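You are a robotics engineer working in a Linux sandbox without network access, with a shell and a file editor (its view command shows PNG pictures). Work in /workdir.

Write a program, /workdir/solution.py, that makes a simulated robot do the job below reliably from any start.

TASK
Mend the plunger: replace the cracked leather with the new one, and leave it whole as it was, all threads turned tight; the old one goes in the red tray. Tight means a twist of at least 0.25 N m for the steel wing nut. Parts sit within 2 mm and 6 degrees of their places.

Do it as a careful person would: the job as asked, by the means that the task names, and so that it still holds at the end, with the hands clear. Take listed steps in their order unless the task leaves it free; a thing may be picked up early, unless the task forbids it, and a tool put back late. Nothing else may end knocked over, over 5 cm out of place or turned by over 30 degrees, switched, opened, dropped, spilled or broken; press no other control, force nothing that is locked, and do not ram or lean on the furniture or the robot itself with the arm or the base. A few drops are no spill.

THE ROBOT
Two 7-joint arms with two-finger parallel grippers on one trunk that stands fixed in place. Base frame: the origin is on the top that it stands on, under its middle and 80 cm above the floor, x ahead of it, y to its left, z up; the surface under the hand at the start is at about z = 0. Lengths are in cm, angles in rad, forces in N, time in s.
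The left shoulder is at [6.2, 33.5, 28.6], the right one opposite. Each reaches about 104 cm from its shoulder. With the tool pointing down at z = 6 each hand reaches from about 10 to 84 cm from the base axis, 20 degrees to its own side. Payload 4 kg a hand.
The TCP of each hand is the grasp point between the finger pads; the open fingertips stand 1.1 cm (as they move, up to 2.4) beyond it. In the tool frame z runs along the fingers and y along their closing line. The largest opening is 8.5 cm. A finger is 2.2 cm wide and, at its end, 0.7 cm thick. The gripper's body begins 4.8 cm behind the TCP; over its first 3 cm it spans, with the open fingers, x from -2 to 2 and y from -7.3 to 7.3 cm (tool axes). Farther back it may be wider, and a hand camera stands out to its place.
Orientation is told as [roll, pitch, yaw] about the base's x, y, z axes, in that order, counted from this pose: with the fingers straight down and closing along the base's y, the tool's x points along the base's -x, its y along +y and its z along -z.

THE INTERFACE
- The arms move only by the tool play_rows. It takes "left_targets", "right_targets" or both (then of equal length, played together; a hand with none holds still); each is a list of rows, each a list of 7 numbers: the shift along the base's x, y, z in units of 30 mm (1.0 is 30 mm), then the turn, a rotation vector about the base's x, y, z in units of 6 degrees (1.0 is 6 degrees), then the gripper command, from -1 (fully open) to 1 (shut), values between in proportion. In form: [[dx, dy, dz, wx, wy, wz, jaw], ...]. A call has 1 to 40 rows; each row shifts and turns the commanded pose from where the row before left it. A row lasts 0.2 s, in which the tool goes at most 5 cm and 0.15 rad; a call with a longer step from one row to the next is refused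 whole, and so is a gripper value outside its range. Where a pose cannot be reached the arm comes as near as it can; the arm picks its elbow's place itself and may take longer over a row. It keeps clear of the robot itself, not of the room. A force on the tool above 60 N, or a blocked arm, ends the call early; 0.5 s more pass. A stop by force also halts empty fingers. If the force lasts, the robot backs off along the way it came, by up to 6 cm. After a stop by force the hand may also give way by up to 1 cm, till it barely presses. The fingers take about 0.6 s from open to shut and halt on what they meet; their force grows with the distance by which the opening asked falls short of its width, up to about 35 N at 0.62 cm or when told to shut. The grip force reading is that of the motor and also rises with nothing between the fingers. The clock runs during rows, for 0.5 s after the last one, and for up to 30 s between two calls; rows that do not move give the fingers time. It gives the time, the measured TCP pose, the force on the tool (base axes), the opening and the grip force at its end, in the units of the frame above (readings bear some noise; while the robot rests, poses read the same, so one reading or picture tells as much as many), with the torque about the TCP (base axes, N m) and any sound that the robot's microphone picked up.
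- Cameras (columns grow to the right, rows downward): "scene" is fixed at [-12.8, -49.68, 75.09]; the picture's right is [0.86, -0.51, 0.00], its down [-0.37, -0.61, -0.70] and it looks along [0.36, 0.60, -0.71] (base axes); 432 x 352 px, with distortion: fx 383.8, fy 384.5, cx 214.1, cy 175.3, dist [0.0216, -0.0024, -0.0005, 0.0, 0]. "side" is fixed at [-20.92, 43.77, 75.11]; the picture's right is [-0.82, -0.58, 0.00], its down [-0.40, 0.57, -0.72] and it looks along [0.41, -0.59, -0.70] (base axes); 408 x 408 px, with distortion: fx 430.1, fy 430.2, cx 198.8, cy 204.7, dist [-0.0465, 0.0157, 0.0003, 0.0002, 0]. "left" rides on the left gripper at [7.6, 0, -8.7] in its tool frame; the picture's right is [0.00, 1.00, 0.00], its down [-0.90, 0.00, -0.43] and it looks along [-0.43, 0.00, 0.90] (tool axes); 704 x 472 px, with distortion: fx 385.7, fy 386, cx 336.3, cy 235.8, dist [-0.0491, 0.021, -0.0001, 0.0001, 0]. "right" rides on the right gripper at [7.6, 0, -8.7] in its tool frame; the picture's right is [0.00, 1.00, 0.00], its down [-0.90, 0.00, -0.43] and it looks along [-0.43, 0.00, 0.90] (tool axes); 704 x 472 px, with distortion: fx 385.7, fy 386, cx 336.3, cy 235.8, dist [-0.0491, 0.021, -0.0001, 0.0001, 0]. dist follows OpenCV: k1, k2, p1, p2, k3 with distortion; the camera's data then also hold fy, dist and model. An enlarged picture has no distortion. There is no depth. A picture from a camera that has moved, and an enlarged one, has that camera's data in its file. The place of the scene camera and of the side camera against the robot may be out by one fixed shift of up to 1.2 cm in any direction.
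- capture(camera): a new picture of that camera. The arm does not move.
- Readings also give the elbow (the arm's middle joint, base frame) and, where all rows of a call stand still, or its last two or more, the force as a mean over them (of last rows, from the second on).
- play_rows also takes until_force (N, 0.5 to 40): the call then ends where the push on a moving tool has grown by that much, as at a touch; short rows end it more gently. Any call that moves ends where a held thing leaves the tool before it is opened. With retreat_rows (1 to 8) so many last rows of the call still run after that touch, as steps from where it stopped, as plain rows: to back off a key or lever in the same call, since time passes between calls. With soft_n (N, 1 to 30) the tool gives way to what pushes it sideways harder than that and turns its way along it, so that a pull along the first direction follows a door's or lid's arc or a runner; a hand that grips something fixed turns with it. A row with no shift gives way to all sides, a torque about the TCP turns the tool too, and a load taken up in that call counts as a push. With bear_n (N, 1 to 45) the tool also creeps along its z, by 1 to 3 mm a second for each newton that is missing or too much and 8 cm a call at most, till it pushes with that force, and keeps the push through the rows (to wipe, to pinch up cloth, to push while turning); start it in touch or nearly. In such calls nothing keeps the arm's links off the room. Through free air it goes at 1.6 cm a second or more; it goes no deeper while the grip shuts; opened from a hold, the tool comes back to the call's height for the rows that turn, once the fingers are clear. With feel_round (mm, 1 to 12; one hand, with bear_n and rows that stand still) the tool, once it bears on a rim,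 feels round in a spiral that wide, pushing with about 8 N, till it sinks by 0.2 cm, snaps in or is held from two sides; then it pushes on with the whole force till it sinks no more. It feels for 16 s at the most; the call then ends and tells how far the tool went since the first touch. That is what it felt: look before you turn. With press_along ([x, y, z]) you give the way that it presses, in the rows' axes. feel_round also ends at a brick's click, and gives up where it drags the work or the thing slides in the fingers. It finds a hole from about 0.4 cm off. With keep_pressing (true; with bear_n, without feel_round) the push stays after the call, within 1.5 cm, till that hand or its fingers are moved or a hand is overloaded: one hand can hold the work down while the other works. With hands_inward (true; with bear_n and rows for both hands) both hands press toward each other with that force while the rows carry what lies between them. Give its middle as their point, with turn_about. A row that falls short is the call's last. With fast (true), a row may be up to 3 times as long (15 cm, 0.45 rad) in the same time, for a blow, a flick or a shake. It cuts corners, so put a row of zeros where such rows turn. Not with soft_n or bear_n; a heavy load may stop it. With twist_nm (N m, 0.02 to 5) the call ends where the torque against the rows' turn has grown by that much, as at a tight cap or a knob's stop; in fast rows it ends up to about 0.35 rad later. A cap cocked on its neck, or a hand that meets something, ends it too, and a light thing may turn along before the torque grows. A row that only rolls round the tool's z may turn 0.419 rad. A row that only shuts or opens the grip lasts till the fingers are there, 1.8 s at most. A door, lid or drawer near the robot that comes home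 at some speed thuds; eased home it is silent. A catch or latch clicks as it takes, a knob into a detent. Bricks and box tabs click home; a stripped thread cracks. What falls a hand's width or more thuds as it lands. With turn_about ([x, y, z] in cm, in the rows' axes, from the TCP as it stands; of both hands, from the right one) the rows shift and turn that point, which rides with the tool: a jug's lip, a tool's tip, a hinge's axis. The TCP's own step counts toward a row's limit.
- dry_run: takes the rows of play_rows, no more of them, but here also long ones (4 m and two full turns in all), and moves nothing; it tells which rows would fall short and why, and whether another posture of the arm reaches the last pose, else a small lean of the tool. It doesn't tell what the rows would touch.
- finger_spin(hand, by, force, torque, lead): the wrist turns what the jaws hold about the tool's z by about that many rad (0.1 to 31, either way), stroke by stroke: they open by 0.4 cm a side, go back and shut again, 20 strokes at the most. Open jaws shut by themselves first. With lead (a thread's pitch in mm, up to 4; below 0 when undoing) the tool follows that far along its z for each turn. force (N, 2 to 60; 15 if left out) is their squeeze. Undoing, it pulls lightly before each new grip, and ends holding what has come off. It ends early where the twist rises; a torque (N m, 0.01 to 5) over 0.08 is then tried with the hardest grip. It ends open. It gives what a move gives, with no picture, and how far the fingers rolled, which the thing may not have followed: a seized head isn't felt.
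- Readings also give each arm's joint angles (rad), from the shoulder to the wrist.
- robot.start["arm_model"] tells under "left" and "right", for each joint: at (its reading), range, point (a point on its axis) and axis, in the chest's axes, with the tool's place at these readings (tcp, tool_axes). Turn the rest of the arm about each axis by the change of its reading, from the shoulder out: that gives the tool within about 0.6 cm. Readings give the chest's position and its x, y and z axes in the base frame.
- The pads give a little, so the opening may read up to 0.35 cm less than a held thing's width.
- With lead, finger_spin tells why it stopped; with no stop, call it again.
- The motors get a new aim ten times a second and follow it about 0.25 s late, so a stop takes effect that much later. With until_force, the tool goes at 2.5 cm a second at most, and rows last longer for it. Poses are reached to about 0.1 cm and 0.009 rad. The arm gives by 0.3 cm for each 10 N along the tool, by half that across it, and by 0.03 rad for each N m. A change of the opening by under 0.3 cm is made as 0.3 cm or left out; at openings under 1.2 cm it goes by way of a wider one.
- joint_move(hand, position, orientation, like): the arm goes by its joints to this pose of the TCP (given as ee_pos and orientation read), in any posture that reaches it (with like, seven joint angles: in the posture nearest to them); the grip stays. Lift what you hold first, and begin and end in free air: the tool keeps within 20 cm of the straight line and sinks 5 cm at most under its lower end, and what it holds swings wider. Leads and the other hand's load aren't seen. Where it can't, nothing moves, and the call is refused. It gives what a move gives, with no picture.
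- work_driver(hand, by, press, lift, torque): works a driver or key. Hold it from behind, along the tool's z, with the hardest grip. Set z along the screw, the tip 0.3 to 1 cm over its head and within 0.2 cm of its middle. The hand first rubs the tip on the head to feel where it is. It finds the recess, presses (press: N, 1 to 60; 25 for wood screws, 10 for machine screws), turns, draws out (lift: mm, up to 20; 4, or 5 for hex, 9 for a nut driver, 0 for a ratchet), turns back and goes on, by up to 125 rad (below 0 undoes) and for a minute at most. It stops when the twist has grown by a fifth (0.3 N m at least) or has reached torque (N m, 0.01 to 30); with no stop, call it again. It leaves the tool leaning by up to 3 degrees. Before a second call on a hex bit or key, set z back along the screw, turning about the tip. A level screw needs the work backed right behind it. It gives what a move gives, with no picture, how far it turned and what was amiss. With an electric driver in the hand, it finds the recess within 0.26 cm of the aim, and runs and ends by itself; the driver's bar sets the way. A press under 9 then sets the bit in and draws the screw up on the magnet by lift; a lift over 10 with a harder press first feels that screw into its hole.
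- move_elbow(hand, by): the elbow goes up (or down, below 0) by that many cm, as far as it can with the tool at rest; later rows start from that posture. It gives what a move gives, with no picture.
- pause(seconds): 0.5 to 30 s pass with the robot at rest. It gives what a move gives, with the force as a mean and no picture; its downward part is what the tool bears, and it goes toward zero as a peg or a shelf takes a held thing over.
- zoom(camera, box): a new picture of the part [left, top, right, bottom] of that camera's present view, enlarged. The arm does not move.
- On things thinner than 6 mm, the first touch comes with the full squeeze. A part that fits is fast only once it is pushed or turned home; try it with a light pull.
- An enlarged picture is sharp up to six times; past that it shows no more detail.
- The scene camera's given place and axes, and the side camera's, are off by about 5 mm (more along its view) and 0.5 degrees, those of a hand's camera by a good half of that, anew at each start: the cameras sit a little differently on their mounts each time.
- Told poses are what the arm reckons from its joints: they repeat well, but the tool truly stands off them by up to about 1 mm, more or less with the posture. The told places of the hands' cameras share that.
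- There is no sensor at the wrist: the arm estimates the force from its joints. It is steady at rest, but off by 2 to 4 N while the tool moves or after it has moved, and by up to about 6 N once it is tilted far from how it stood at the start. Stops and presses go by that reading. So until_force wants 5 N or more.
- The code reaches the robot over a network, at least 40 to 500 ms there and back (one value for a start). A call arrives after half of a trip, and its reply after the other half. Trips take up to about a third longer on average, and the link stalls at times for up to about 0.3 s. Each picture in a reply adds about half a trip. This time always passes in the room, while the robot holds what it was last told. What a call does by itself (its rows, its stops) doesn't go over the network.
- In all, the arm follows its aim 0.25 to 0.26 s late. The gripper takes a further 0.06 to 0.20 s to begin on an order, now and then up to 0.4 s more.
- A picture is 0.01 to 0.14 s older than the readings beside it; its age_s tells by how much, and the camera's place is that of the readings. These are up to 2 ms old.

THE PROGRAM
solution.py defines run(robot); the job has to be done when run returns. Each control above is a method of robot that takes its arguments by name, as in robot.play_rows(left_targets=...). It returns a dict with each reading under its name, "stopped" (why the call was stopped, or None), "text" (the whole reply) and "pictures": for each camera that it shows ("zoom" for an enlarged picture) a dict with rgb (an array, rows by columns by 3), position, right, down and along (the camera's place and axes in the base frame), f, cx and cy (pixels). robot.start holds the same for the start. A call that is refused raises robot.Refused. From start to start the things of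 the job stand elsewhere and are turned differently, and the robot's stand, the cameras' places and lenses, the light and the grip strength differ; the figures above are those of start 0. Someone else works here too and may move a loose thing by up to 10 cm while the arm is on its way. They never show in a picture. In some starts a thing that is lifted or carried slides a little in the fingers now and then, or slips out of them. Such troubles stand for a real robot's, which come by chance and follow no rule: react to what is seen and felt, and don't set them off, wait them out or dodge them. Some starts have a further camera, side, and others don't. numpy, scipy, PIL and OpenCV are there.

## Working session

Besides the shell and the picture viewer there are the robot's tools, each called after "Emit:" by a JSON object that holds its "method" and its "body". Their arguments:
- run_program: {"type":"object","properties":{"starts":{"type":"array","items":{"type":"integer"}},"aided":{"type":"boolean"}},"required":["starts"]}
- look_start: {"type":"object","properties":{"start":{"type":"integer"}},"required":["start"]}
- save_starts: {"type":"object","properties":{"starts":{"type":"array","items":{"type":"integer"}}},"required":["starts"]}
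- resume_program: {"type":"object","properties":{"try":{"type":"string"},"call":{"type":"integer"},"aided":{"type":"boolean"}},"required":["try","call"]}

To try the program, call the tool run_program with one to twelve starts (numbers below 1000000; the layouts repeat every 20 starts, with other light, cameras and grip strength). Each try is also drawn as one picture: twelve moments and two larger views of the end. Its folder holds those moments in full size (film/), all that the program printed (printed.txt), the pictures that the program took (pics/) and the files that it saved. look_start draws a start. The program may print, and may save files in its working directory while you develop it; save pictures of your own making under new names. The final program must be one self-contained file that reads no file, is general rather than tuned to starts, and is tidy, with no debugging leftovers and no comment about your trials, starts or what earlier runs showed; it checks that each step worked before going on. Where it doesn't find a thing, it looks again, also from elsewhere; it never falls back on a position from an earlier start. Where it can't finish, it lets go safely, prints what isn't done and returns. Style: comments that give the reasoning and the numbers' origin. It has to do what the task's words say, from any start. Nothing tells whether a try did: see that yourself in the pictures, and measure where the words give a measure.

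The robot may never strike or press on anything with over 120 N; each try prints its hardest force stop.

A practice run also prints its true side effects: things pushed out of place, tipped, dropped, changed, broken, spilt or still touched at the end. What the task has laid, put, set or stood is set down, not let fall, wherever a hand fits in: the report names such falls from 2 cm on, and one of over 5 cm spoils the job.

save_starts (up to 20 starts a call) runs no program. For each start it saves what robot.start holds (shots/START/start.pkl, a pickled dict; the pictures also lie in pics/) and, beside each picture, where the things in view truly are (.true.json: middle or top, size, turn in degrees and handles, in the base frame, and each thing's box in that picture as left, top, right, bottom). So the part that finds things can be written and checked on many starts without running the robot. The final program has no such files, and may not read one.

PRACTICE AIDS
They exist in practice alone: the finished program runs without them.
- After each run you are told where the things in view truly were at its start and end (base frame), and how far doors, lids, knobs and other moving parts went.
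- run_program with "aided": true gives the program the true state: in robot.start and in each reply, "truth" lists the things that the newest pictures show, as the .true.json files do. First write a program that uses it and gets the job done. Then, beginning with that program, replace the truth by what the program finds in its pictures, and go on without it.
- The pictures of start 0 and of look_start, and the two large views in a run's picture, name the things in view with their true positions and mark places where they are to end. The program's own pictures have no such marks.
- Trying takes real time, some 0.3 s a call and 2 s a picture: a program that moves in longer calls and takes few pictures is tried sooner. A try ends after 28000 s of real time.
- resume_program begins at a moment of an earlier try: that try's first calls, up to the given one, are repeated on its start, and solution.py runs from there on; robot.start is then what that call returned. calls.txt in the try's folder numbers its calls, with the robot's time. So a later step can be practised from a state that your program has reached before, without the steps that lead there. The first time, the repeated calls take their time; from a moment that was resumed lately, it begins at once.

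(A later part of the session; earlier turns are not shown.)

```bash
cd /workdir; cut -c1-210 runs/018_start17/steps.txt | sed -n 1,400p
```

```text
  2 t12.0 prepare n32 p[21.98, -4.95, 31.96] o[  -0.    0. -180.] F[-1.3, 0.0, -0.2] Tz0.27 w0.0 g25.4   
  5 t14.1 overlooks<find_plunger n5 p[22.0, -4.98, 31.99] o[  -0.    0. -180.] F[-1.2, -0.2, -0.3] Tz0.27 w0.0 g25.9   
  9 t18.1 go<find_plunger n10 p[13.97, -12.27, 21.92] o[   0.   -0. -150.] F[-0.8, -0.9, 0.0] Tz0.15 w7.04 g0.0   
 12 t20.6 go<find_plunger n7 p[13.96, -12.21, 15.41] o[   0.   -0. -180.] F[-0.4, 0.1, -1.2] Tz0.26 w7.04 g0.0   
 15 t23.0 go<find_plunger n7 p[14.05, -12.18, 15.51] o[  -0.    0. -120.] F[-0.7, -0.7, -0.5] Tz0.33 w7.04 g0.1   
 18 t26.1 go<find_plunger n9 p[14.0, -12.23, 15.52] o[-0.  0.  0.] F[-0.1, 0.6, -0.5] Tz0.2 w7.04 g0.0   
 21 t28.5 go<find_plunger n7 p[14.03, -12.22, 15.48] o[  0.  -0. -60.] F[-1.2, 0.4, -1.0] Tz0.12 w7.04 g0.1   
   plunger [ 13.99 -12.     0.  ] [-0.43  0.11  0.42] [0.21 0.22 0.21] (-180, 0)
 24 t35.4 go<prepare n24 p[22.01, -4.95, 31.99] o[  0.  -0. 180.] F[-2.2, -0.1, -1.3] Tz0.32 w0.0 g25.9   
   tray mid[12.38  3.04  1.65] tilt 0.0 yaw 90 score 0.67
27    inspect new leather mid[ 5.34 -9.98  0.85] tilt 0.1 yaw 0 score 0.61 best 0.61 
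29    inspect_rod wing nut mid[ 13.97 -11.98  10.76] tilt 0.6 yaw 90 score 0.76 best 0.76 
 31 t42.6 go<reach_for_nut n20 p[13.97, -12.01, 16.21] o[ -0.  -0. -90.] F[-1.0, 0.9, -1.4] Tz0.34 w5.64 g0.0   
32    inspect_rod wing nut mid[ 13.98 -11.98  10.76] tilt 0.5 yaw 90 score 0.73 best 0.73 
 33 t45.2 reach_for_nut<unscrew n8 p[14.0, -11.98, 12.33] o[ -0.   0. -90.] F[-1.6, -0.7, -0.9] Tz0.29 w5.64 g0.1 {'until_force': 8}  
 34 t48.6 unscrew n10 p[13.98, -12.02, 12.33] o[0. 0. 0.] F[-1.6, 3.3, -10.7] Tz0.35 w2.0 g31.3   
 35 t56.8 unscrew n26 p[13.99, -12.04, 12.44] o[0. 0. 0.] F[-1.4, 0.6, -10.5] Tz0.21 w2.0 g32.0   
 36 t64.8 unscrew n26 p[14.0, -12.02, 12.51] o[0. 0. 0.] F[-0.4, 1.6, -14.3] Tz0.19 w2.0 g31.8   
 37 t72.8 unscrew n26 p[14.04, -12.02, 12.6] o[ 0. -0.  0.] F[-2.2, 1.8, -11.5] Tz0.23 w2.0 g31.8   
 38 t80.7 unscrew n26 p[13.98, -12.03, 12.66] o[ 0.  0. -0.] F[-1.4, 1.7, -10.9] Tz0.04 w2.0 g32.1   
 39 t88.7 unscrew n26 p[14.03, -12.0, 12.77] o[ 0.  0. -0.] F[-1.6, 0.8, -11.3] Tz0.17 w2.0 g31.7   
 40 t96.6 unscrew n26 p[13.99, -12.01, 12.77] o[0. 0. 0.] F[-3.2, 3.0, -13.7] Tz0.09 w2.0 g32.3   
 41 t104.8 unscrew n26 p[14.01, -12.01, 12.91] o[0. 0. 0.] F[-2.2, 1.0, -11.2] Tz0.12 w2.0 g31.4   
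 42 t112.7 unscrew n26 p[14.04, -12.02, 12.96] o[ 0. -0. -0.] F[-1.4, 1.3, -8.9] Tz0.24 w2.0 g31.5   
 43 t120.6 unscrew n26 p[13.99, -12.01, 13.07] o[ 0. -0.  0.] F[-1.6, 1.2, -11.7] Tz0.18 w2.0 g31.5   
 44 t128.6 unscrew n26 p[14.03, -12.01, 13.09] o[ 0. -0.  0.] F[-0.6, 0.7, -11.0] Tz0.28 w2.0 g31.4   
 45 t136.7 unscrew n26 p[14.05, -12.01, 13.22] o[0. 0. 0.] F[-1.6, 1.3, -12.5] Tz0.08 w1.96 g31.8   
 46 t144.8 unscrew n26 p[13.98, -11.98, 13.63] o[ 0.  0. -0.] F[-1.9, -0.9, -0.9] Tz0.01 w1.84 g31.8   
 47 t145.8 lift<unscrew n2 p[13.97, -11.99, 15.13] o[ 0.  0. -0.] F[-2.4, -0.2, -1.9] Tz0.06 w1.84 g31.9   
48    in hand wing nut mid[ 14.06 -11.98  13.46] tilt 1.2 yaw -21 score 0.72 tool [-0.09  0.01  1.67] skew 1.4 
   chose of 226 yaw -30 lean [1. 1.] [array([22.25,  9.  ,  0.  ]), np.float64(-30.0), np.float64(0.0)]
 50 t149.5 hover_over<park n11 p[22.13, 8.97, 13.81] o[  1.   1. -30.] F[-0.8, 0.4, -2.3] Tz0.11 w1.84 g31.3   
 52 t151.1 set_down<park n3 p[22.22, 9.02, 7.3] o[  0.   1. -30.] F[-1.5, -0.1, -0.7] Tz0.37 w1.84 g32.1   
53    in hand wing nut mid[22.29  8.99  5.66] tilt 0.6 yaw -51 score 0.77 tool [-0.11 -0.01  1.64] skew 1.9 
 54 t152.5 set_down<park n1 p[22.17, 8.98, 7.29] o[  1.   2. -30.] F[-1.2, 0.2, -1.1] Tz0.28 w1.84 g32.3   
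 55 t155.9 set_down<park n12 p[22.24, 9.03, 2.81] o[  1.   2. -30.] F[-1.6, -0.6, 0.3] Tz0.18 w1.84 g31.8 {'until_force': 6} stopped in row 12 (right hand): the force on the tool changed by as mu 
 56 t158.3 release<set_down n7 p[22.26, 8.94, 11.02] o[  1.   2. -30.] F[-1.4, -1.5, -0.2] Tz0.05 w5.56 g0.1   
57    inspect wing nut mid[22.29  9.04  1.17] tilt 0.2 yaw -51 score 0.76 best 0.77 
   chose of 428 yaw -90 lean [0. 0.] [2.6]
 59 t162.4 take n12 p[13.97, -11.99, 15.69] o[ -0.  -0. -90.] F[-1.2, 0.0, 0.1] Tz0.09 w4.48 g0.0   
60    inspect spreader mid[ 13.98 -12.     8.1 ] tilt 0.1 yaw 0 score 0.83 best 0.83 
 61 t163.6 take n1 p[14.0, -11.99, 14.92] o[ -0.  -0. -90.] F[-1.6, 0.0, -1.5] Tz0.21 w4.48 g0.1   
 62 t166.2 take n10 p[13.99, -11.97, 10.48] o[ -0.  -0. -90.] F[-1.6, -0.3, 0.5] Tz0.28 w4.48 g0.0 {'until_force': 8}  
63    inspect spreader mid[ 13.98 -12.02   8.1 ] tilt 0.3 yaw -0 score 0.83 best 0.83 
 64 t167.8 take n1 p[14.0, -11.99, 10.5] o[ -0.  -0. -90.] F[-1.7, -0.4, 0.8] Tz0.27 w2.6 g31.9   
 65 t169.6 lift<take n6 p[13.98, -12.03, 16.32] o[  0.   0. -90.] F[-1.4, -0.1, -3.1] Tz-0.13 w2.6 g31.8   
66    in hand spreader mid[ 13.96 -12.03  13.88] tilt 0.2 yaw -0 score 0.87 tool [-0.   -0.02  2.44] skew 0.2 
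   chose of 228 yaw -105 lean [-0.  0.] [array([22.25, -8.75,  0.  ]), np.float64(-105.0), np.float64(0.0)]
 68 t172.4 hover_over<park n6 p[22.3, -8.73, 14.97] o[   0.   -0. -105.] F[-2.2, -0.6, -2.2] Tz0.29 w2.6 g31.5   
 70 t174.0 set_down<park n3 p[22.3, -8.77, 8.41] o[   0.   -0. -105.] F[-1.1, 0.2, -2.0] Tz0.29 w2.6 g32.0   
71    in hand spreader mid[22.27 -8.82  6.  ] tilt 0.3 yaw -45 score 0.86 tool [-0.04 -0.01  2.41] skew 0.1 
 72 t175.4 set_down<park n1 p[22.26, -8.69, 8.37] o[   0.   -0. -105.] F[-0.6, -0.2, -3.6] Tz0.29 w2.6 g31.8   
 73 t178.9 set_down<park n13 p[22.32, -8.71, 3.92] o[   0.   -0. -105.] F[-0.9, 0.7, -2.0] Tz0.15 w2.6 g32.0 {'until_force': 6} stopped in row 13 (right hand): the force on the tool changed by as mu 
 74 t181.4 release<set_down n6 p[22.26, -8.75, 11.35] o[   0.   -0. -105.] F[-1.0, 0.6, 0.6] Tz0.05 w4.56 g0.0   
75    inspect spreader mid[22.3  -8.7   1.51] tilt 0.2 yaw -45 score 0.83 best 0.84 
   chose of 192 yaw -75 lean [-5. -1.] [5.7]
 77 t184.8 take n10 p[13.99, -11.9, 15.69] o[  0.  -5. -75.] F[-1.1, 1.2, -0.8] Tz0.08 w7.04 g0.0   
78    inspect cracked leather mid[ 14.   -12.01   7.04] tilt 0.1 yaw 0 score 0.74 best 0.75 
 79 t186.0 take n1 p[13.93, -11.91, 13.1] o[ -0.  -5. -75.] F[-0.7, -0.1, -0.6] Tz0.21 w7.04 g0.0   
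 80 t188.4 take n9 p[14.0, -11.92, 8.54] o[ -0.  -5. -75.] F[-0.9, -0.3, -1.3] Tz0.39 w7.04 g0.1 {'until_force': 8}  
81    inspect cracked leather mid[ 14.02 -12.03   7.05] tilt 0.0 yaw 0 score 0.64 best 0.64 
 82 t190.4 take n1 p[13.97, -11.93, 8.61] o[ -0.  -5. -75.] F[-1.4, 0.2, -0.8] Tz0.42 w5.2 g16.0   
 83 t192.4 lift<take n7 p[14.0, -11.9, 14.81] o[  0.  -5. -75.] F[-1.3, 0.4, -0.5] Tz0.1 w5.2 g16.3   
84    in hand cracked leather mid[ 14.03 -12.02  13.24] tilt 0.2 yaw 0 score 0.67 tool [0.03 0.   1.58] skew 5.2 
   chose of 41 yaw -45 lean [-4. -4.] [array([12.38,  3.04,  0.4 ]), np.float64(-45.0), np.float64(0.0)]
 86 t195.5 hover_over<discard n8 p[12.26, 3.16, 13.82] o[  0.  -5. -45.] F[-0.3, -0.6, -1.5] Tz0.19 w5.2 g16.1   
   tray mid[12.47  3.04  1.65] tilt 0.0 yaw 91 score 0.75
 88 t197.4 set_down<discard n3 p[12.36, 3.15, 7.22] o[  0.  -5. -45.] F[-1.2, 0.0, -0.1] Tz0.26 w5.2 g16.4   
89    in hand cracked leather mid[12.48  3.06  5.66] tilt 0.2 yaw 30 score 0.71 tool [-0.01  0.02  1.57] skew 5.1 
 90 t198.8 set_down<discard n1 p[12.38, 3.15, 7.25] o[  0.  -5. -45.] F[-1.2, 0.0, -0.1] Tz0.27 w5.2 g15.8   
 91 t202.1 set_down<discard n12 p[12.38, 3.17, 2.77] o[  0.  -5. -45.] F[-1.8, 0.0, -0.2] Tz0.21 w5.2 g15.6 {'until_force': 6} stopped in row 12 (right hand): the force on the tool changed by as mu 
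 92 t204.5 release<set_down n7 p[12.19, 3.26, 11.09] o[  0.  -5. -45.] F[-1.7, 0.4, 0.0] Tz0.11 w6.64 g0.0   
93    inspect cracked leather mid[12.47  3.08  1.21] tilt 0.2 yaw 30 score 0.79 best 0.79 
   chose of 9 yaw -105 lean [-5.  1.] [5.7]
 95 t208.4 take n13 p[5.39, -9.88, 10.43] o[  -0.   -5. -105.] F[-0.9, 0.9, -0.8] Tz0.26 w7.04 g0.1   
96    inspect new leather mid[  5.34 -10.01   0.86] tilt 0.1 yaw 0 score 0.78 best 0.78 
 97 t209.7 take n2 p[5.33, -9.95, 6.87] o[  -0.   -5. -105.] F[-0.7, 0.1, 0.5] Tz0.31 w7.04 g0.0   
 98 t212.2 take n9 p[5.39, -9.88, 3.27] o[   0.   -5. -105.] F[-2.6, 0.9, 1.4] Tz0.38 w7.04 g0.0 {'until_force': 8} stopped in row 9 (right hand): the force on the tool changed by as muc 
## Trouble: a finger met something on its way down to the new leather
 99 t214.9 recover n10 p[5.42, -9.89, 17.01] o[  -0.   -5. -105.] F[-1.3, -0.9, -0.8] Tz0.19 w7.04 g0.1   
101    inspect new leather mid[  5.36 -10.05   0.85] tilt 0.1 yaw 0 score 0.77 best 0.77 
   chose of 11 yaw -15 lean [ -3. -10.] [5.7]
103 t222.1 take n27 p[5.12, -9.96, 10.42] o[ -0. -10. -15.] F[-1.2, 1.5, -0.3] Tz0.24 w7.04 g0.1   
104    inspect new leather mid[ 5.33 -9.99  0.86] tilt 0.3 yaw 0 score 0.77 best 0.78 
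105 t223.6 take n2 p[5.1, -9.95, 6.88] o[ -0. -10. -15.] F[-1.3, 0.2, -0.5] Tz0.32 w7.04 g0.1   
106 t226.2 take n10 p[5.14, -9.95, 2.38] o[ -0. -10. -15.] F[0.0, 0.3, -1.2] Tz0.2 w7.04 g0.1 {'until_force': 8}  
107    inspect new leather mid[  5.38 -10.05   0.85] tilt 0.1 yaw 0 score 0.70 best 0.70 
108 t228.2 take n1 p[5.12, -9.92, 2.47] o[ -0. -10. -15.] F[0.0, 0.4, 3.0] Tz0.14 w5.28 g16.5   
109 t229.6 lift<take n4 p[5.17, -9.91, 6.36] o[ -0. -10. -15.] F[-1.2, 0.6, 0.8] Tz0.05 w5.24 g16.4   
110    in hand new leather mid[  5.45 -10.01   4.78] tilt 0.1 yaw -0 score 0.77 tool [-0.02 -0.02  1.6 ] skew 10.2 
   chose of 12 yaw -30 lean [-5. -9.] [np.int64(-30)]
112 t233.2 aim_at_rod<mount n11 p[17.67, -14.14, 15.61] o[  0. -10. -30.] F[-1.9, 0.7, -1.2] Tz0.12 w5.24 g16.7   
   rod end [ 14.  -12.   11.2] [ 0.01  0.   11.2 ] yaw -30 score 0.61
114    in hand new leather mid[ 17.93 -14.27  13.99] tilt 0.2 yaw -15 score 0.75 tool [0.01 0.02 1.64] skew 10.3 
115 t235.6 thread_on<mount n4 p[13.76, -11.86, 14.17] o[  0. -10. -30.] F[-1.9, 0.4, -0.9] Tz0.33 w5.24 g16.2   
116    in hand new leather mid[ 14.01 -12.    12.52] tilt 0.2 yaw -15 score 0.75 tool [ 0.01 -0.    1.67] skew 10.3 
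117 t237.0 thread_on<mount n1 p[13.73, -11.87, 13.96] o[  0. -10. -30.] F[-1.9, 0.6, -1.4] Tz0.26 w5.24 g16.2   
118 t238.4 thread_on<mount n4 p[13.77, -11.86, 13.12] o[  0. -10. -30.] F[-1.3, -0.9, -0.5] Tz0.22 w5.24 g16.3 {'until_force': 6}  
119    in hand new leather mid[ 14.05 -12.01  11.52] tilt 0.2 yaw -15 score 0.73 tool [-0.03  0.01  1.63] skew 10.1 
120 t243.2 mount n17 p[13.77, -11.86, 8.66] o[  0. -10. -30.] F[-1.0, -0.3, -0.5] Tz0.17 w5.28 g16.3 {'until_force': 6} stopped in row 17 (right hand): the force on the tool changed by as mu 
121    in hand new leather mid[ 14.01 -11.97   7.03] tilt 0.2 yaw -15 score 0.64 tool [0.03 0.03 1.65] skew 10.5 
122 t246.0 release<mount n7 p[13.73, -11.81, 16.24] o[  0. -10. -30.] F[-1.3, -0.3, -0.5] Tz0.1 w7.0 g0.0   
123    inspect_rod new leather mid[ 14.04 -11.98   7.04] tilt 0.3 yaw 0 score 0.70 best 0.70 
   chose of 181 yaw -30 lean [0. 0.] [2.6]
125 t249.3 take n8 p[22.29, -8.68, 11.92] o[  0.   0. -30.] F[-0.9, 0.4, 0.1] Tz0.3 w4.48 g0.1   
126    inspect spreader mid[22.31 -8.69  1.51] tilt 0.2 yaw -45 score 0.86 best 0.88 
127 t250.7 take n2 p[22.29, -8.69, 8.38] o[  0.   0. -30.] F[-1.8, -0.2, -1.7] Tz0.32 w4.48 g0.0   
128 t253.1 take n9 p[22.29, -8.75, 3.91] o[  0.   0. -30.] F[-1.4, -0.1, -0.3] Tz0.38 w4.48 g0.1 {'until_force': 8}  
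129    inspect spreader mid[22.31 -8.72  1.51] tilt 0.3 yaw -45 score 0.86 best 0.87 
130 t255.1 take n1 p[22.33, -8.73, 3.93] o[  0.   0. -30.] F[-0.8, -0.1, 0.2] Tz0.35 w2.52 g31.9   
131 t256.6 lift<take n4 p[22.31, -8.66, 7.98] o[  0.   0. -30.] F[-1.3, 0.4, -3.5] Tz0.04 w2.52 g31.4   
132    in hand spreader mid[22.35 -8.63  5.5 ] tilt 0.3 yaw -45 score 0.86 tool [-0.02  0.04  2.48] skew 0.4 
   chose of 22 yaw -75 lean [ 0. -0.] [np.int64(-75)]
134 t260.0 aim_at_rod<mount n11 p[15.1, -16.3, 17.17] o[  0.   1. -75.] F[-0.8, -0.4, -2.7] Tz0.04 w2.52 g31.5   
   rod end [ 13.98 -11.97  11.2 ] [-0.    0.03 11.2 ] yaw -75 score 0.73
136    in hand spreader mid[ 15.11 -16.27  14.72] tilt 0.4 yaw -45 score 0.85 tool [0.   0.01 2.45] skew 0.3 
137 t262.2 thread_on<mount n4 p[14.0, -11.93, 15.66] o[  0.   0. -75.] F[-1.2, 0.5, -3.0] Tz0.16 w2.52 g32.0   
138    in hand spreader mid[ 14.03 -11.97  13.16] tilt 0.1 yaw -45 score 0.84 tool [-0.06  0.01  2.5 ] skew 0.3 
139 t263.6 thread_on<mount n1 p[14.0, -11.88, 15.48] o[  0.   0. -75.] F[-0.5, -0.8, -2.8] Tz0.2 w2.52 g31.9   
140 t264.4 centre<thread_on n1 p[14.0, -11.89, 15.44] o[  0.   0. -75.] F[-0.7, -0.3, -2.7] Tz0.23 w2.52 g31.8   
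141 t265.2 centre<thread_on n1 p[13.93, -11.99, 15.5] o[  0.   0. -75.] F[-1.3, -0.3, -2.7] Tz0.07 w2.52 g31.9   
142 t266.1 centre<thread_on n1 p[13.93, -11.98, 15.5] o[  0.   0. -75.] F[-1.3, -0.2, -2.7] Tz0.08 w2.52 g32.6   
143 t267.6 thread_on<mount n4 p[13.91, -11.94, 14.67] o[  0.   0. -75.] F[-1.0, 0.4, -2.1] Tz0.24 w2.52 g31.7 {'until_force': 6}  
144    in hand spreader mid[ 13.92 -11.99  12.22] tilt 0.1 yaw -45 score 0.86 tool [-0.05 -0.01  2.45] skew 0.3 
145 t272.1 mount n16 p[13.95, -11.94, 10.58] o[  0.   0. -75.] F[-1.4, -0.1, -2.2] Tz0.27 w2.52 g32.0 {'until_force': 6} stopped in row 16 (right hand): the force on the tool changed by as mu 
146    in hand spreader mid[ 13.95 -11.97   8.13] tilt 0.2 yaw -45 score 0.80 tool [-0.02 -0.02  2.45] skew 0.4 
147 t274.8 release<mount n7 p[13.94, -11.9, 17.99] o[  0.   0. -75.] F[-0.6, -0.3, -1.3] Tz0.13 w4.48 g0.0   
148    inspect_rod spreader mid[ 13.92 -11.91   8.11] tilt 0.1 yaw 0 score 0.78 best 0.78 
   chose of 76 yaw -36 lean [3. 4.] [2.0]
150 t278.9 take<fasten n13 p[22.39, 8.97, 10.65] o[ -0.   5. -37.] F[-1.5, 0.3, 0.4] Tz0.32 w5.56 g0.0   
151    inspect wing nut mid[22.29  9.04  1.17] tilt 0.3 yaw -51 score 0.75 best 0.75 
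152 t280.2 take<fasten n2 p[22.45, 8.97, 7.11] o[ -0.   5. -36.] F[-1.6, 0.4, 0.1] Tz0.15 w5.56 g0.0   
153 t282.7 take<fasten n9 p[22.45, 8.9, 2.65] o[ -0.   5. -36.] F[-1.1, -0.1, 0.3] Tz0.18 w5.56 g0.0 {'until_force': 8}  
154    inspect wing nut mid[22.3   9.05  1.17] tilt 0.4 yaw -51 score 0.75 best 0.76 
155 t284.4 take<fasten n1 p[22.47, 8.93, 2.7] o[ -0.   5. -36.] F[-1.1, -0.1, 0.4] Tz0.18 w1.92 g31.3   
156 t285.9 lift<take n4 p[22.46, 8.93, 6.74] o[ -0.   5. -36.] F[-0.7, -1.2, -1.8] Tz-0.13 w1.92 g31.9   
157    in hand wing nut mid[22.35  9.08  5.15] tilt 1.2 yaw -52 score 0.77 tool [0.04 0.06 1.6 ] skew 5.9 
   chose of 15 yaw -60 lean [5. 3.] [np.int64(-60)]
159 t290.6 aim_at_rod<mount n15 p[16.23, -16.01, 15.9] o[  0.   6. -60.] F[-0.7, 0.1, -0.7] Tz0.14 w1.92 g32.0   
   rod end [ 14.01 -12.    11.2 ] [ 0.02  0.01 11.2 ] yaw -60 score 0.61
161    in hand wing nut mid[ 16.23 -15.96  14.34] tilt 0.2 yaw -76 score 0.76 tool [-0.11  0.01  1.56] skew 5.9 
162 t292.9 thread_on<mount n4 p[14.06, -12.05, 14.35] o[  0.   6. -60.] F[-1.5, -0.9, -0.7] Tz0.12 w1.92 g31.8   
163    in hand wing nut mid[ 13.99 -11.91  12.75] tilt 0.4 yaw -76 score 0.72 tool [-0.   -0.    1.61] skew 6.0 
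164 t294.4 thread_on<mount n1 p[14.09, -12.16, 14.14] o[  0.   6. -60.] F[-2.3, 0.3, -0.1] Tz0.16 w1.92 g31.6   
165 t295.8 thread_on<mount n4 p[14.13, -12.18, 13.31] o[  0.   6. -60.] F[-1.8, -0.8, -1.5] Tz0.11 w1.84 g31.8 {'until_force': 6}  
166    in hand wing nut mid[ 14.06 -12.02  11.73] tilt 0.4 yaw -84 score 0.76 tool [0.02 0.   1.59] skew 5.4 
167 t297.5 mount<fasten n5 p[14.11, -12.19, 13.16] o[  0.   6. -60.] F[-1.4, 1.1, -0.6] Tz0.15 w1.84 g31.6 {'until_force': 6} stopped in row 3 (right hand): the force on the tool changed by as muc 
168    in hand wing nut mid[ 14.01 -12.04  11.57] tilt 0.2 yaw -84 score 0.79 tool [ 0.02 -0.02  1.6 ] skew 5.7 
169 t300.5 release<mount n7 p[14.06, -12.12, 20.69] o[  0.   6. -60.] F[-1.3, 1.2, -0.3] Tz0.06 w5.68 g0.1   
170    inspect_rod wing nut mid[ 13.97 -11.92  11.74] tilt 0.3 yaw -84 score 0.63 best 0.63 
172 t303.2 go<reach_for_nut n8 p[14.04, -11.99, 16.2] o[  0.  -0. -84.] F[-1.5, 0.6, -0.6] Tz0.19 w5.68 g0.0   
173    inspect_rod wing nut mid[ 14.01 -12.01  11.64] tilt 0.3 yaw -84 score 0.72 best 0.72 
174 t305.6 reach_for_nut<screw_down n7 p[14.0, -12.01, 13.22] o[  0.   0. -84.] F[-1.1, 0.0, 0.0] Tz0.24 w5.68 g0.0 {'until_force': 8}  
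175 t306.8 screw_down<fasten n1 p[14.0, -12.01, 13.2] o[  0.   0. -84.] F[-0.7, -0.1, 0.0] Tz0.26 w2.0 g32.6   
176 t310.0 screw_down<fasten n11 p[14.0, -12.01, 13.17] o[  0.   0. 180.] F[-1.6, -0.2, 0.3] Tz0.2 w2.0 g31.7 {'twist_nm': 0.3}  
177 t314.7 screw_down<fasten n11 p[14.0, -12.01, 13.15] o[ 0.  0. -0.] F[-1.3, 0.7, 0.1] Tz0.25 w2.0 g31.9   
178 t319.5 screw_down<fasten n21 p[13.98, -12.01, 13.07] o[  0.   0. 180.] F[-1.2, -0.7, -1.1] Tz0.11 w2.0 g32.5 {'twist_nm': 0.3}  
179 t324.2 screw_down<fasten n11 p[13.95, -11.99, 13.14] o[-0. -0. -0.] F[-1.2, -0.4, -1.2] Tz0.21 w2.0 g31.8   
180 t329.1 screw_down<fasten n21 p[14.03, -12.01, 13.06] o[  0.  -0. 180.] F[0.9, 0.4, -0.5] Tz0.2 w2.0 g31.9 {'twist_nm': 0.3}  
181 t334.1 screw_down<fasten n11 p[13.98, -12.01, 13.0] o[-0.  0.  0.] F[-0.8, -2.4, -0.7] Tz0.16 w2.0 g31.7   
182 t340.5 screw_down<fasten n21 p[14.03, -12.0, 12.9] o[  0.   0. 180.] F[-1.9, -1.3, -0.3] Tz0.23 w2.0 g32.0 {'twist_nm': 0.3}  
183 t345.7 screw_down<fasten n11 p[14.0, -12.0, 12.93] o[-0.  0.  0.] F[-0.9, -3.5, -0.2] Tz0.24 w2.0 g31.9   
184 t350.5 screw_down<fasten n21 p[14.01, -12.0, 12.85] o[   0.    0. -180.] F[-0.3, 0.1, -2.0] Tz0.37 w2.0 g32.3 {'twist_nm': 0.3}  
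185 t355.4 screw_down<fasten n11 p[14.02, -12.01, 12.87] o[-0.  0.  0.] F[-0.6, -3.0, -0.2] Tz0.22 w2.0 g32.1   
186 t356.4 screw_down<fasten n2 p[14.01, -12.01, 12.87] o[-0. -0. -4.] F[-1.2, -0.5, -0.8] Tz0.19 w2.0 g31.8   
187 t357.4 screw_down<fasten n2 p[14.01, -12.01, 12.87] o[-0. -0. -8.] F[-1.5, -0.2, -1.0] Tz0.07 w2.0 g31.8   
188 t358.5 screw_down<fasten n2 p[14.01, -12.01, 12.87] o[ -0.  -0. -12.] F[-1.0, -0.1, -0.2] Tz0.06 w2.0 g31.8   
189 t359.5 screw_down<fasten n2 p[14.01, -12.01, 12.87] o[ -0.  -0. -16.] F[-1.2, -0.5, 0.0] Tz-0.04 w2.0 g31.7   
190 t360.6 screw_down<fasten n2 p[14.01, -12.01, 12.87] o[ -0.  -0. -20.] F[-1.6, 0.3, -0.5] Tz0.05 w2.0 g32.1   
191 t361.6 screw_down<fasten n2 p[14.01, -12.01, 12.86] o[ -0.  -0. -24.] F[-0.3, 0.5, 0.8] Tz0.04 w2.0 g32.1   
192 t362.6 screw_down<fasten n2 p[14.01, -12.02, 12.86] o[ -0.  -0. -28.] F[-1.2, 0.7, 0.1] Tz0.13 w2.0 g32.2   
193 t363.7 screw_down<fasten n2 p[14.01, -12.02, 12.86] o[ -0.  -0. -32.] F[-0.3, 0.3, 0.4] Tz0.12 w2.0 g31.6   
194 t364.7 screw_down<fasten n2 p[14.01, -12.02, 12.86] o[ -0.  -0. -36.] F[-0.7, -0.2, -1.2] Tz0.22 w2.0 g31.8   
195 t365.7 screw_down<fasten n2 p[14.01, -12.02, 12.86] o[ -0.  -0. -40.] F[-0.9, 0.0, -1.2] Tz0.1 w2.0 g31.6   
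196 t366.8 screw_down<fasten n2 p[14.01, -12.02, 12.86] o[ -0.  -0. -44.] F[-1.3, -0.4, -0.7] Tz0.22 w2.0 g32.3   
197 t367.8 screw_down<fasten n2 p[14.01, -12.02, 12.85] o[ -0.  -0. -48.] F[-2.5, 0.8, 0.1] Tz0.31 w2.0 g31.5   
198 t368.8 screw_down<fasten n2 p[14.01, -12.02, 12.85] o[ -0.  -0. -52.] F[-1.2, 0.3, -1.0] Tz0.39 w2.0 g31.6   
199 t369.9 screw_down<fasten n2 p[14.01, -12.03, 12.85] o[ -0.  -0. -56.] F[0.1, -0.9, 0.5] Tz0.34 w2.0 g31.5   
200 t370.9 screw_down<fasten n2 p[14.01, -12.03, 12.85] o[ -0.  -0. -60.] F[-0.2, -0.2, -0.4] Tz0.15 w2.0 g32.2   
201 t371.9 screw_down<fasten n2 p[14.01, -12.03, 12.85] o[ -0.  -0. -64.] F[-1.2, 1.2, 0.2] Tz0.05 w2.0 g31.7   
202 t373.0 screw_down<fasten n2 p[14.01, -12.03, 12.85] o[ -0.  -0. -68.] F[-2.3, 0.9, -0.6] Tz0.1 w2.0 g31.6   
203 t374.0 screw_down<fasten n2 p[14.01, -12.03, 12.84] o[ -0.  -0. -72.] F[0.0, -0.1, 0.0] Tz0.29 w2.0 g31.2   
204 t375.0 screw_down<fasten n2 p[14.01, -12.03, 12.84] o[ -0.  -0. -76.] F[-0.8, 0.2, 0.0] Tz0.13 w2.0 g31.5   
205 t376.1 screw_down<fasten n2 p[14.0, -12.03, 12.84] o[ -0.  -0. -80.] F[-0.5, 0.6, -0.7] Tz0.17 w2.0 g32.0   
206 t377.1 screw_down<fasten n2 p[14.0, -12.03, 12.84] o[ -0.  -0. -84.] F[-0.9, 0.1, -0.6] Tz0.14 w2.0 g31.2   
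207 t378.1 screw_down<fasten n2 p[14.0, -12.03, 12.84] o[ -0.  -0. -88.] F[-0.9, -0.2, -0.5] Tz0.2 w2.0 g31.9   
208 t379.2 screw_down<fasten n2 p[14.0, -12.03, 12.84] o[ -0.  -0. -92.] F[-1.4, 0.0, -0.7] Tz0.26 w2.0 g31.4   
209 t380.2 screw_down<fasten n2 p[14.0, -12.04, 12.83] o[ -0.  -0. -96.] F[-1.0, 0.3, -0.2] Tz0.13 w2.0 g31.7   
210 t381.2 screw_down<fasten n2 p[14.0, -12.04, 12.83] o[  -0.   -0. -100.] F[-1.5, -0.2, -1.0] Tz0.32 w2.0 g31.9   
211 t382.3 screw_down<fasten n2 p[14.0, -12.04, 12.83] o[  -0.   -0. -104.] F[-0.6, 0.7, -0.9] Tz0.34 w2.0 g31.7   
212 t383.3 screw_down<fasten n2 p[13.99, -12.04, 12.83] o[  -0.   -0. -108.] F[-1.0, -0.9, -1.2] Tz0.28 w2.0 g31.8   
213 t384.4 screw_down<fasten n2 p[13.99, -12.04, 12.83] o[  -0.   -0. -112.] F[-1.4, -0.4, 0.3] Tz0.27 w2.0 g32.1   
214 t385.4 screw_down<fasten n2 p[13.99, -12.04, 12.83] o[  -0.   -0. -116.] F[-0.7, -0.1, -1.0] Tz0.2 w2.0 g31.7   
215 t386.4 screw_down<fasten n2 p[13.99, -12.04, 12.82] o[  -0.   -0. -120.] F[-1.1, 0.3, -0.5] Tz-0.02 w2.0 g31.7   
216 t387.5 screw_down<fasten n2 p[13.99, -12.04, 12.82] o[  -0.   -0. -124.] F[-1.1, -1.2, -0.9] Tz0.06 w2.0 g31.6   
217 t388.5 screw_down<fasten n2 p[13.99, -12.04, 12.82] o[  -0.   -0. -128.] F[-1.9, 0.1, -0.8] Tz0.25 w2.0 g32.1   
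218 t389.5 screw_down<fasten n2 p[13.98, -12.04, 12.82] o[  -0.   -0. -132.] F[-0.8, 0.2, -0.6] Tz0.16 w2.0 g32.0   
219 t390.6 screw_down<fasten n2 p[13.98, -12.04, 12.82] o[  -0.   -0. -136.] F[-1.3, -0.4, -0.2] Tz0.02 w2.0 g32.0   
220 t391.6 screw_down<fasten n2 p[13.98, -12.04, 12.82] o[  -0.   -0. -140.] F[-2.0, 1.3, 0.0] Tz0.18 w2.0 g31.8   
221 t392.6 screw_down<fasten n2 p[13.97, -12.02, 12.8] o[  -0.   -0. -144.] F[-1.3, -0.2, 0.4] Tz0.09 w2.0 g32.5   
222 t393.7 screw_down<fasten n2 p[13.97, -12.02, 12.8] o[  -0.   -0. -148.] F[-0.6, -0.2, -1.2] Tz0.15 w2.0 g32.0   
223 t394.7 screw_down<fasten n2 p[13.97, -12.02, 12.8] o[  -0.   -0. -152.] F[-1.5, 1.0, -0.1] Tz0.07 w2.0 g31.3   
224 t395.7 screw_down<fasten n2 p[13.97, -12.02, 12.8] o[  -0.   -0. -156.] F[-1.6, -0.5, 0.0] Tz0.13 w2.0 g31.6   
225 t396.8 screw_down<fasten n2 p[13.96, -12.02, 12.8] o[  -0.   -0. -160.] F[-0.5, 1.0, -0.3] Tz0.13 w2.0 g32.0   
226 t397.8 screw_down<fasten n2 p[13.96, -12.02, 12.8] o[  -0.   -0. -164.] F[-0.9, 0.7, -0.6] Tz0.17 w2.0 g32.3   
227 t398.8 screw_down<fasten n2 p[13.96, -12.02, 12.79] o[  -0.   -0. -168.] F[-1.7, -0.1, -0.5] Tz0.22 w2.0 g31.7   
228 t399.9 screw_down<fasten n2 p[13.96, -12.02, 12.79] o[  -0.   -0. -172.] F[-0.7, 0.3, -0.4] Tz0.14 w2.0 g32.0   
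229 t400.9 screw_down<fasten n2 p[13.96, -12.02, 12.79] o[  -0.   -0. -176.] F[-1.7, -1.2, -0.5] Tz0.16 w2.0 g31.8   
230 t401.7 screw_down<fasten n1 p[13.96, -12.01, 12.79] o[  -0.   -0. -180.] F[-1.5, -0.1, -0.2] Tz0.18 w2.0 g31.8 {'twist_nm': 0.3}  
231 t406.6 screw_down<fasten n11 p[14.0, -12.0, 12.81] o[ 0. -0.  0.] F[-0.7, -1.2, -0.3] Tz0.07 w2.0 g31.9   
232 t414.3 screw_down<fasten n21 p[13.99, -12.0, 12.77] o[   0.    0. -180.] F[-0.6, -0.5, 0.7] Tz0.12 w2.0 g32.0 {'twist_nm': 0.3}  
233 t419.1 screw_down<fasten n11 p[14.03, -12.0, 12.74] o[-0.  0.  0.] F[-0.7, -1.5, -0.6] Tz0.23 w2.0 g32.3   
234 t424.0 screw_down<fasten n21 p[13.98, -12.01, 12.64] o[   0.    0. -180.] F[-0.2, -0.9, -0.4] Tz0.02 w2.0 g32.0 {'twist_nm': 0.3}  
235 t428.9 screw_down<fasten n11 p[14.03, -12.01, 12.62] o[-0.  0.  1.] F[-1.9, -0.8, 0.6] Tz0.29 w2.0 g31.4   
236 t433.7 screw_down<fasten n21 p[13.97, -12.01, 12.56] o[  -0.    0. -180.] F[-2.2, 0.2, -0.4] Tz0.01 w2.0 g31.3 {'twist_nm': 0.3}  
237 t438.7 screw_down<fasten n11 p[14.01, -12.01, 12.57] o[ 0. -0.  1.] F[-1.8, 0.3, 0.0] Tz0.22 w2.0 g31.6   
238 t443.5 screw_down<fasten n21 p[13.99, -12.0, 12.47] o[   0.    0. -180.] F[-1.0, -0.2, -1.0] Tz0.11 w2.0 g31.9 {'twist_nm': 0.3}  
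239 t448.5 screw_down<fasten n11 p[14.02, -12.0, 12.5] o[ 0. -0.  1.] F[-0.9, -2.5, -0.3] Tz0.2 w2.0 g31.9   
240 t453.4 screw_down<fasten n21 p[14.01, -12.0, 12.42] o[   0.   -0. -180.] F[-0.9, -0.3, -1.2] Tz0.27 w2.0 g31.6 {'twist_nm': 0.3}  
241 t458.3 screw_down<fasten n11 p[14.03, -12.0, 12.42] o[ 0. -0.  1.] F[-1.4, -3.1, -0.1] Tz0.24 w2.0 g32.1   
242 t463.2 screw_down<fasten n21 p[13.98, -12.02, 12.35] o[  -0.   -0. -180.] F[-0.8, -1.3, -0.5] Tz0.06 w2.0 g31.7 {'twist_nm': 0.3}  
243 t468.2 screw_down<fasten n11 p[13.98, -12.02, 12.31] o[ 0. -0.  1.] F[-1.8, -0.2, 0.5] Tz0.29 w2.0 g31.7   
244 t471.6 screw_down<fasten n21 p[14.02, -11.95, 12.32] o[   0.   -0. -105.] F[0.1, 0.6, 0.9] Tz0.23 w1.88 g31.9 {'twist_nm': 0.3} stopped in row 14 (right hand): the torque grew by the amount asked; t 
245 t472.6 screw_down<fasten n2 p[14.01, -11.96, 12.32] o[   0.    0. -109.] F[1.4, 0.8, -0.8] Tz0.27 w1.92 g31.6   
246 t473.6 screw_down<fasten n2 p[14.0, -11.99, 12.32] o[   0.    0. -112.] F[-1.4, -0.5, 0.8] Tz0.33 w1.96 g31.4   
247 t474.7 screw_down<fasten n2 p[14.0, -12.0, 12.32] o[   0.    0. -116.] F[0.5, 1.1, -1.3] Tz0.68 w1.96 g31.5   
248 t476.3 screw_down<fasten n4 p[14.0, -11.96, 16.17] o[   0.    0. -117.] F[-0.5, -0.6, -0.7] Tz0.04 w5.68 g0.1   
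249    inspect_rod wing nut mid[ 14.   -12.03  10.73] tilt 0.3 yaw -82 score 0.76 best 0.76 
## The wing nut is seated and was turned with 0.68 N m.
251 t481.1 go<check_tray n16 p[22.08, -4.98, 32.01] o[   0.    0. -180.] F[-0.4, 0.1, -2.0] Tz0.12 w0.0 g22.7   
   tray mid[12.3   3.05  1.65] tilt 0.0 yaw 90 score 0.72
253    inspect cracked leather mid[12.45  3.14  1.21] tilt 0.0 yaw 30 score 0.68 best 0.68 
255 t483.5 go<check_tray n5 p[22.05, -4.98, 32.02] o[   0.    0. -180.] F[-0.4, 0.0, -1.9] Tz0.11 w0.0 g23.3   
## The plunger is mended and the cracked leather lies in the red tray.
```

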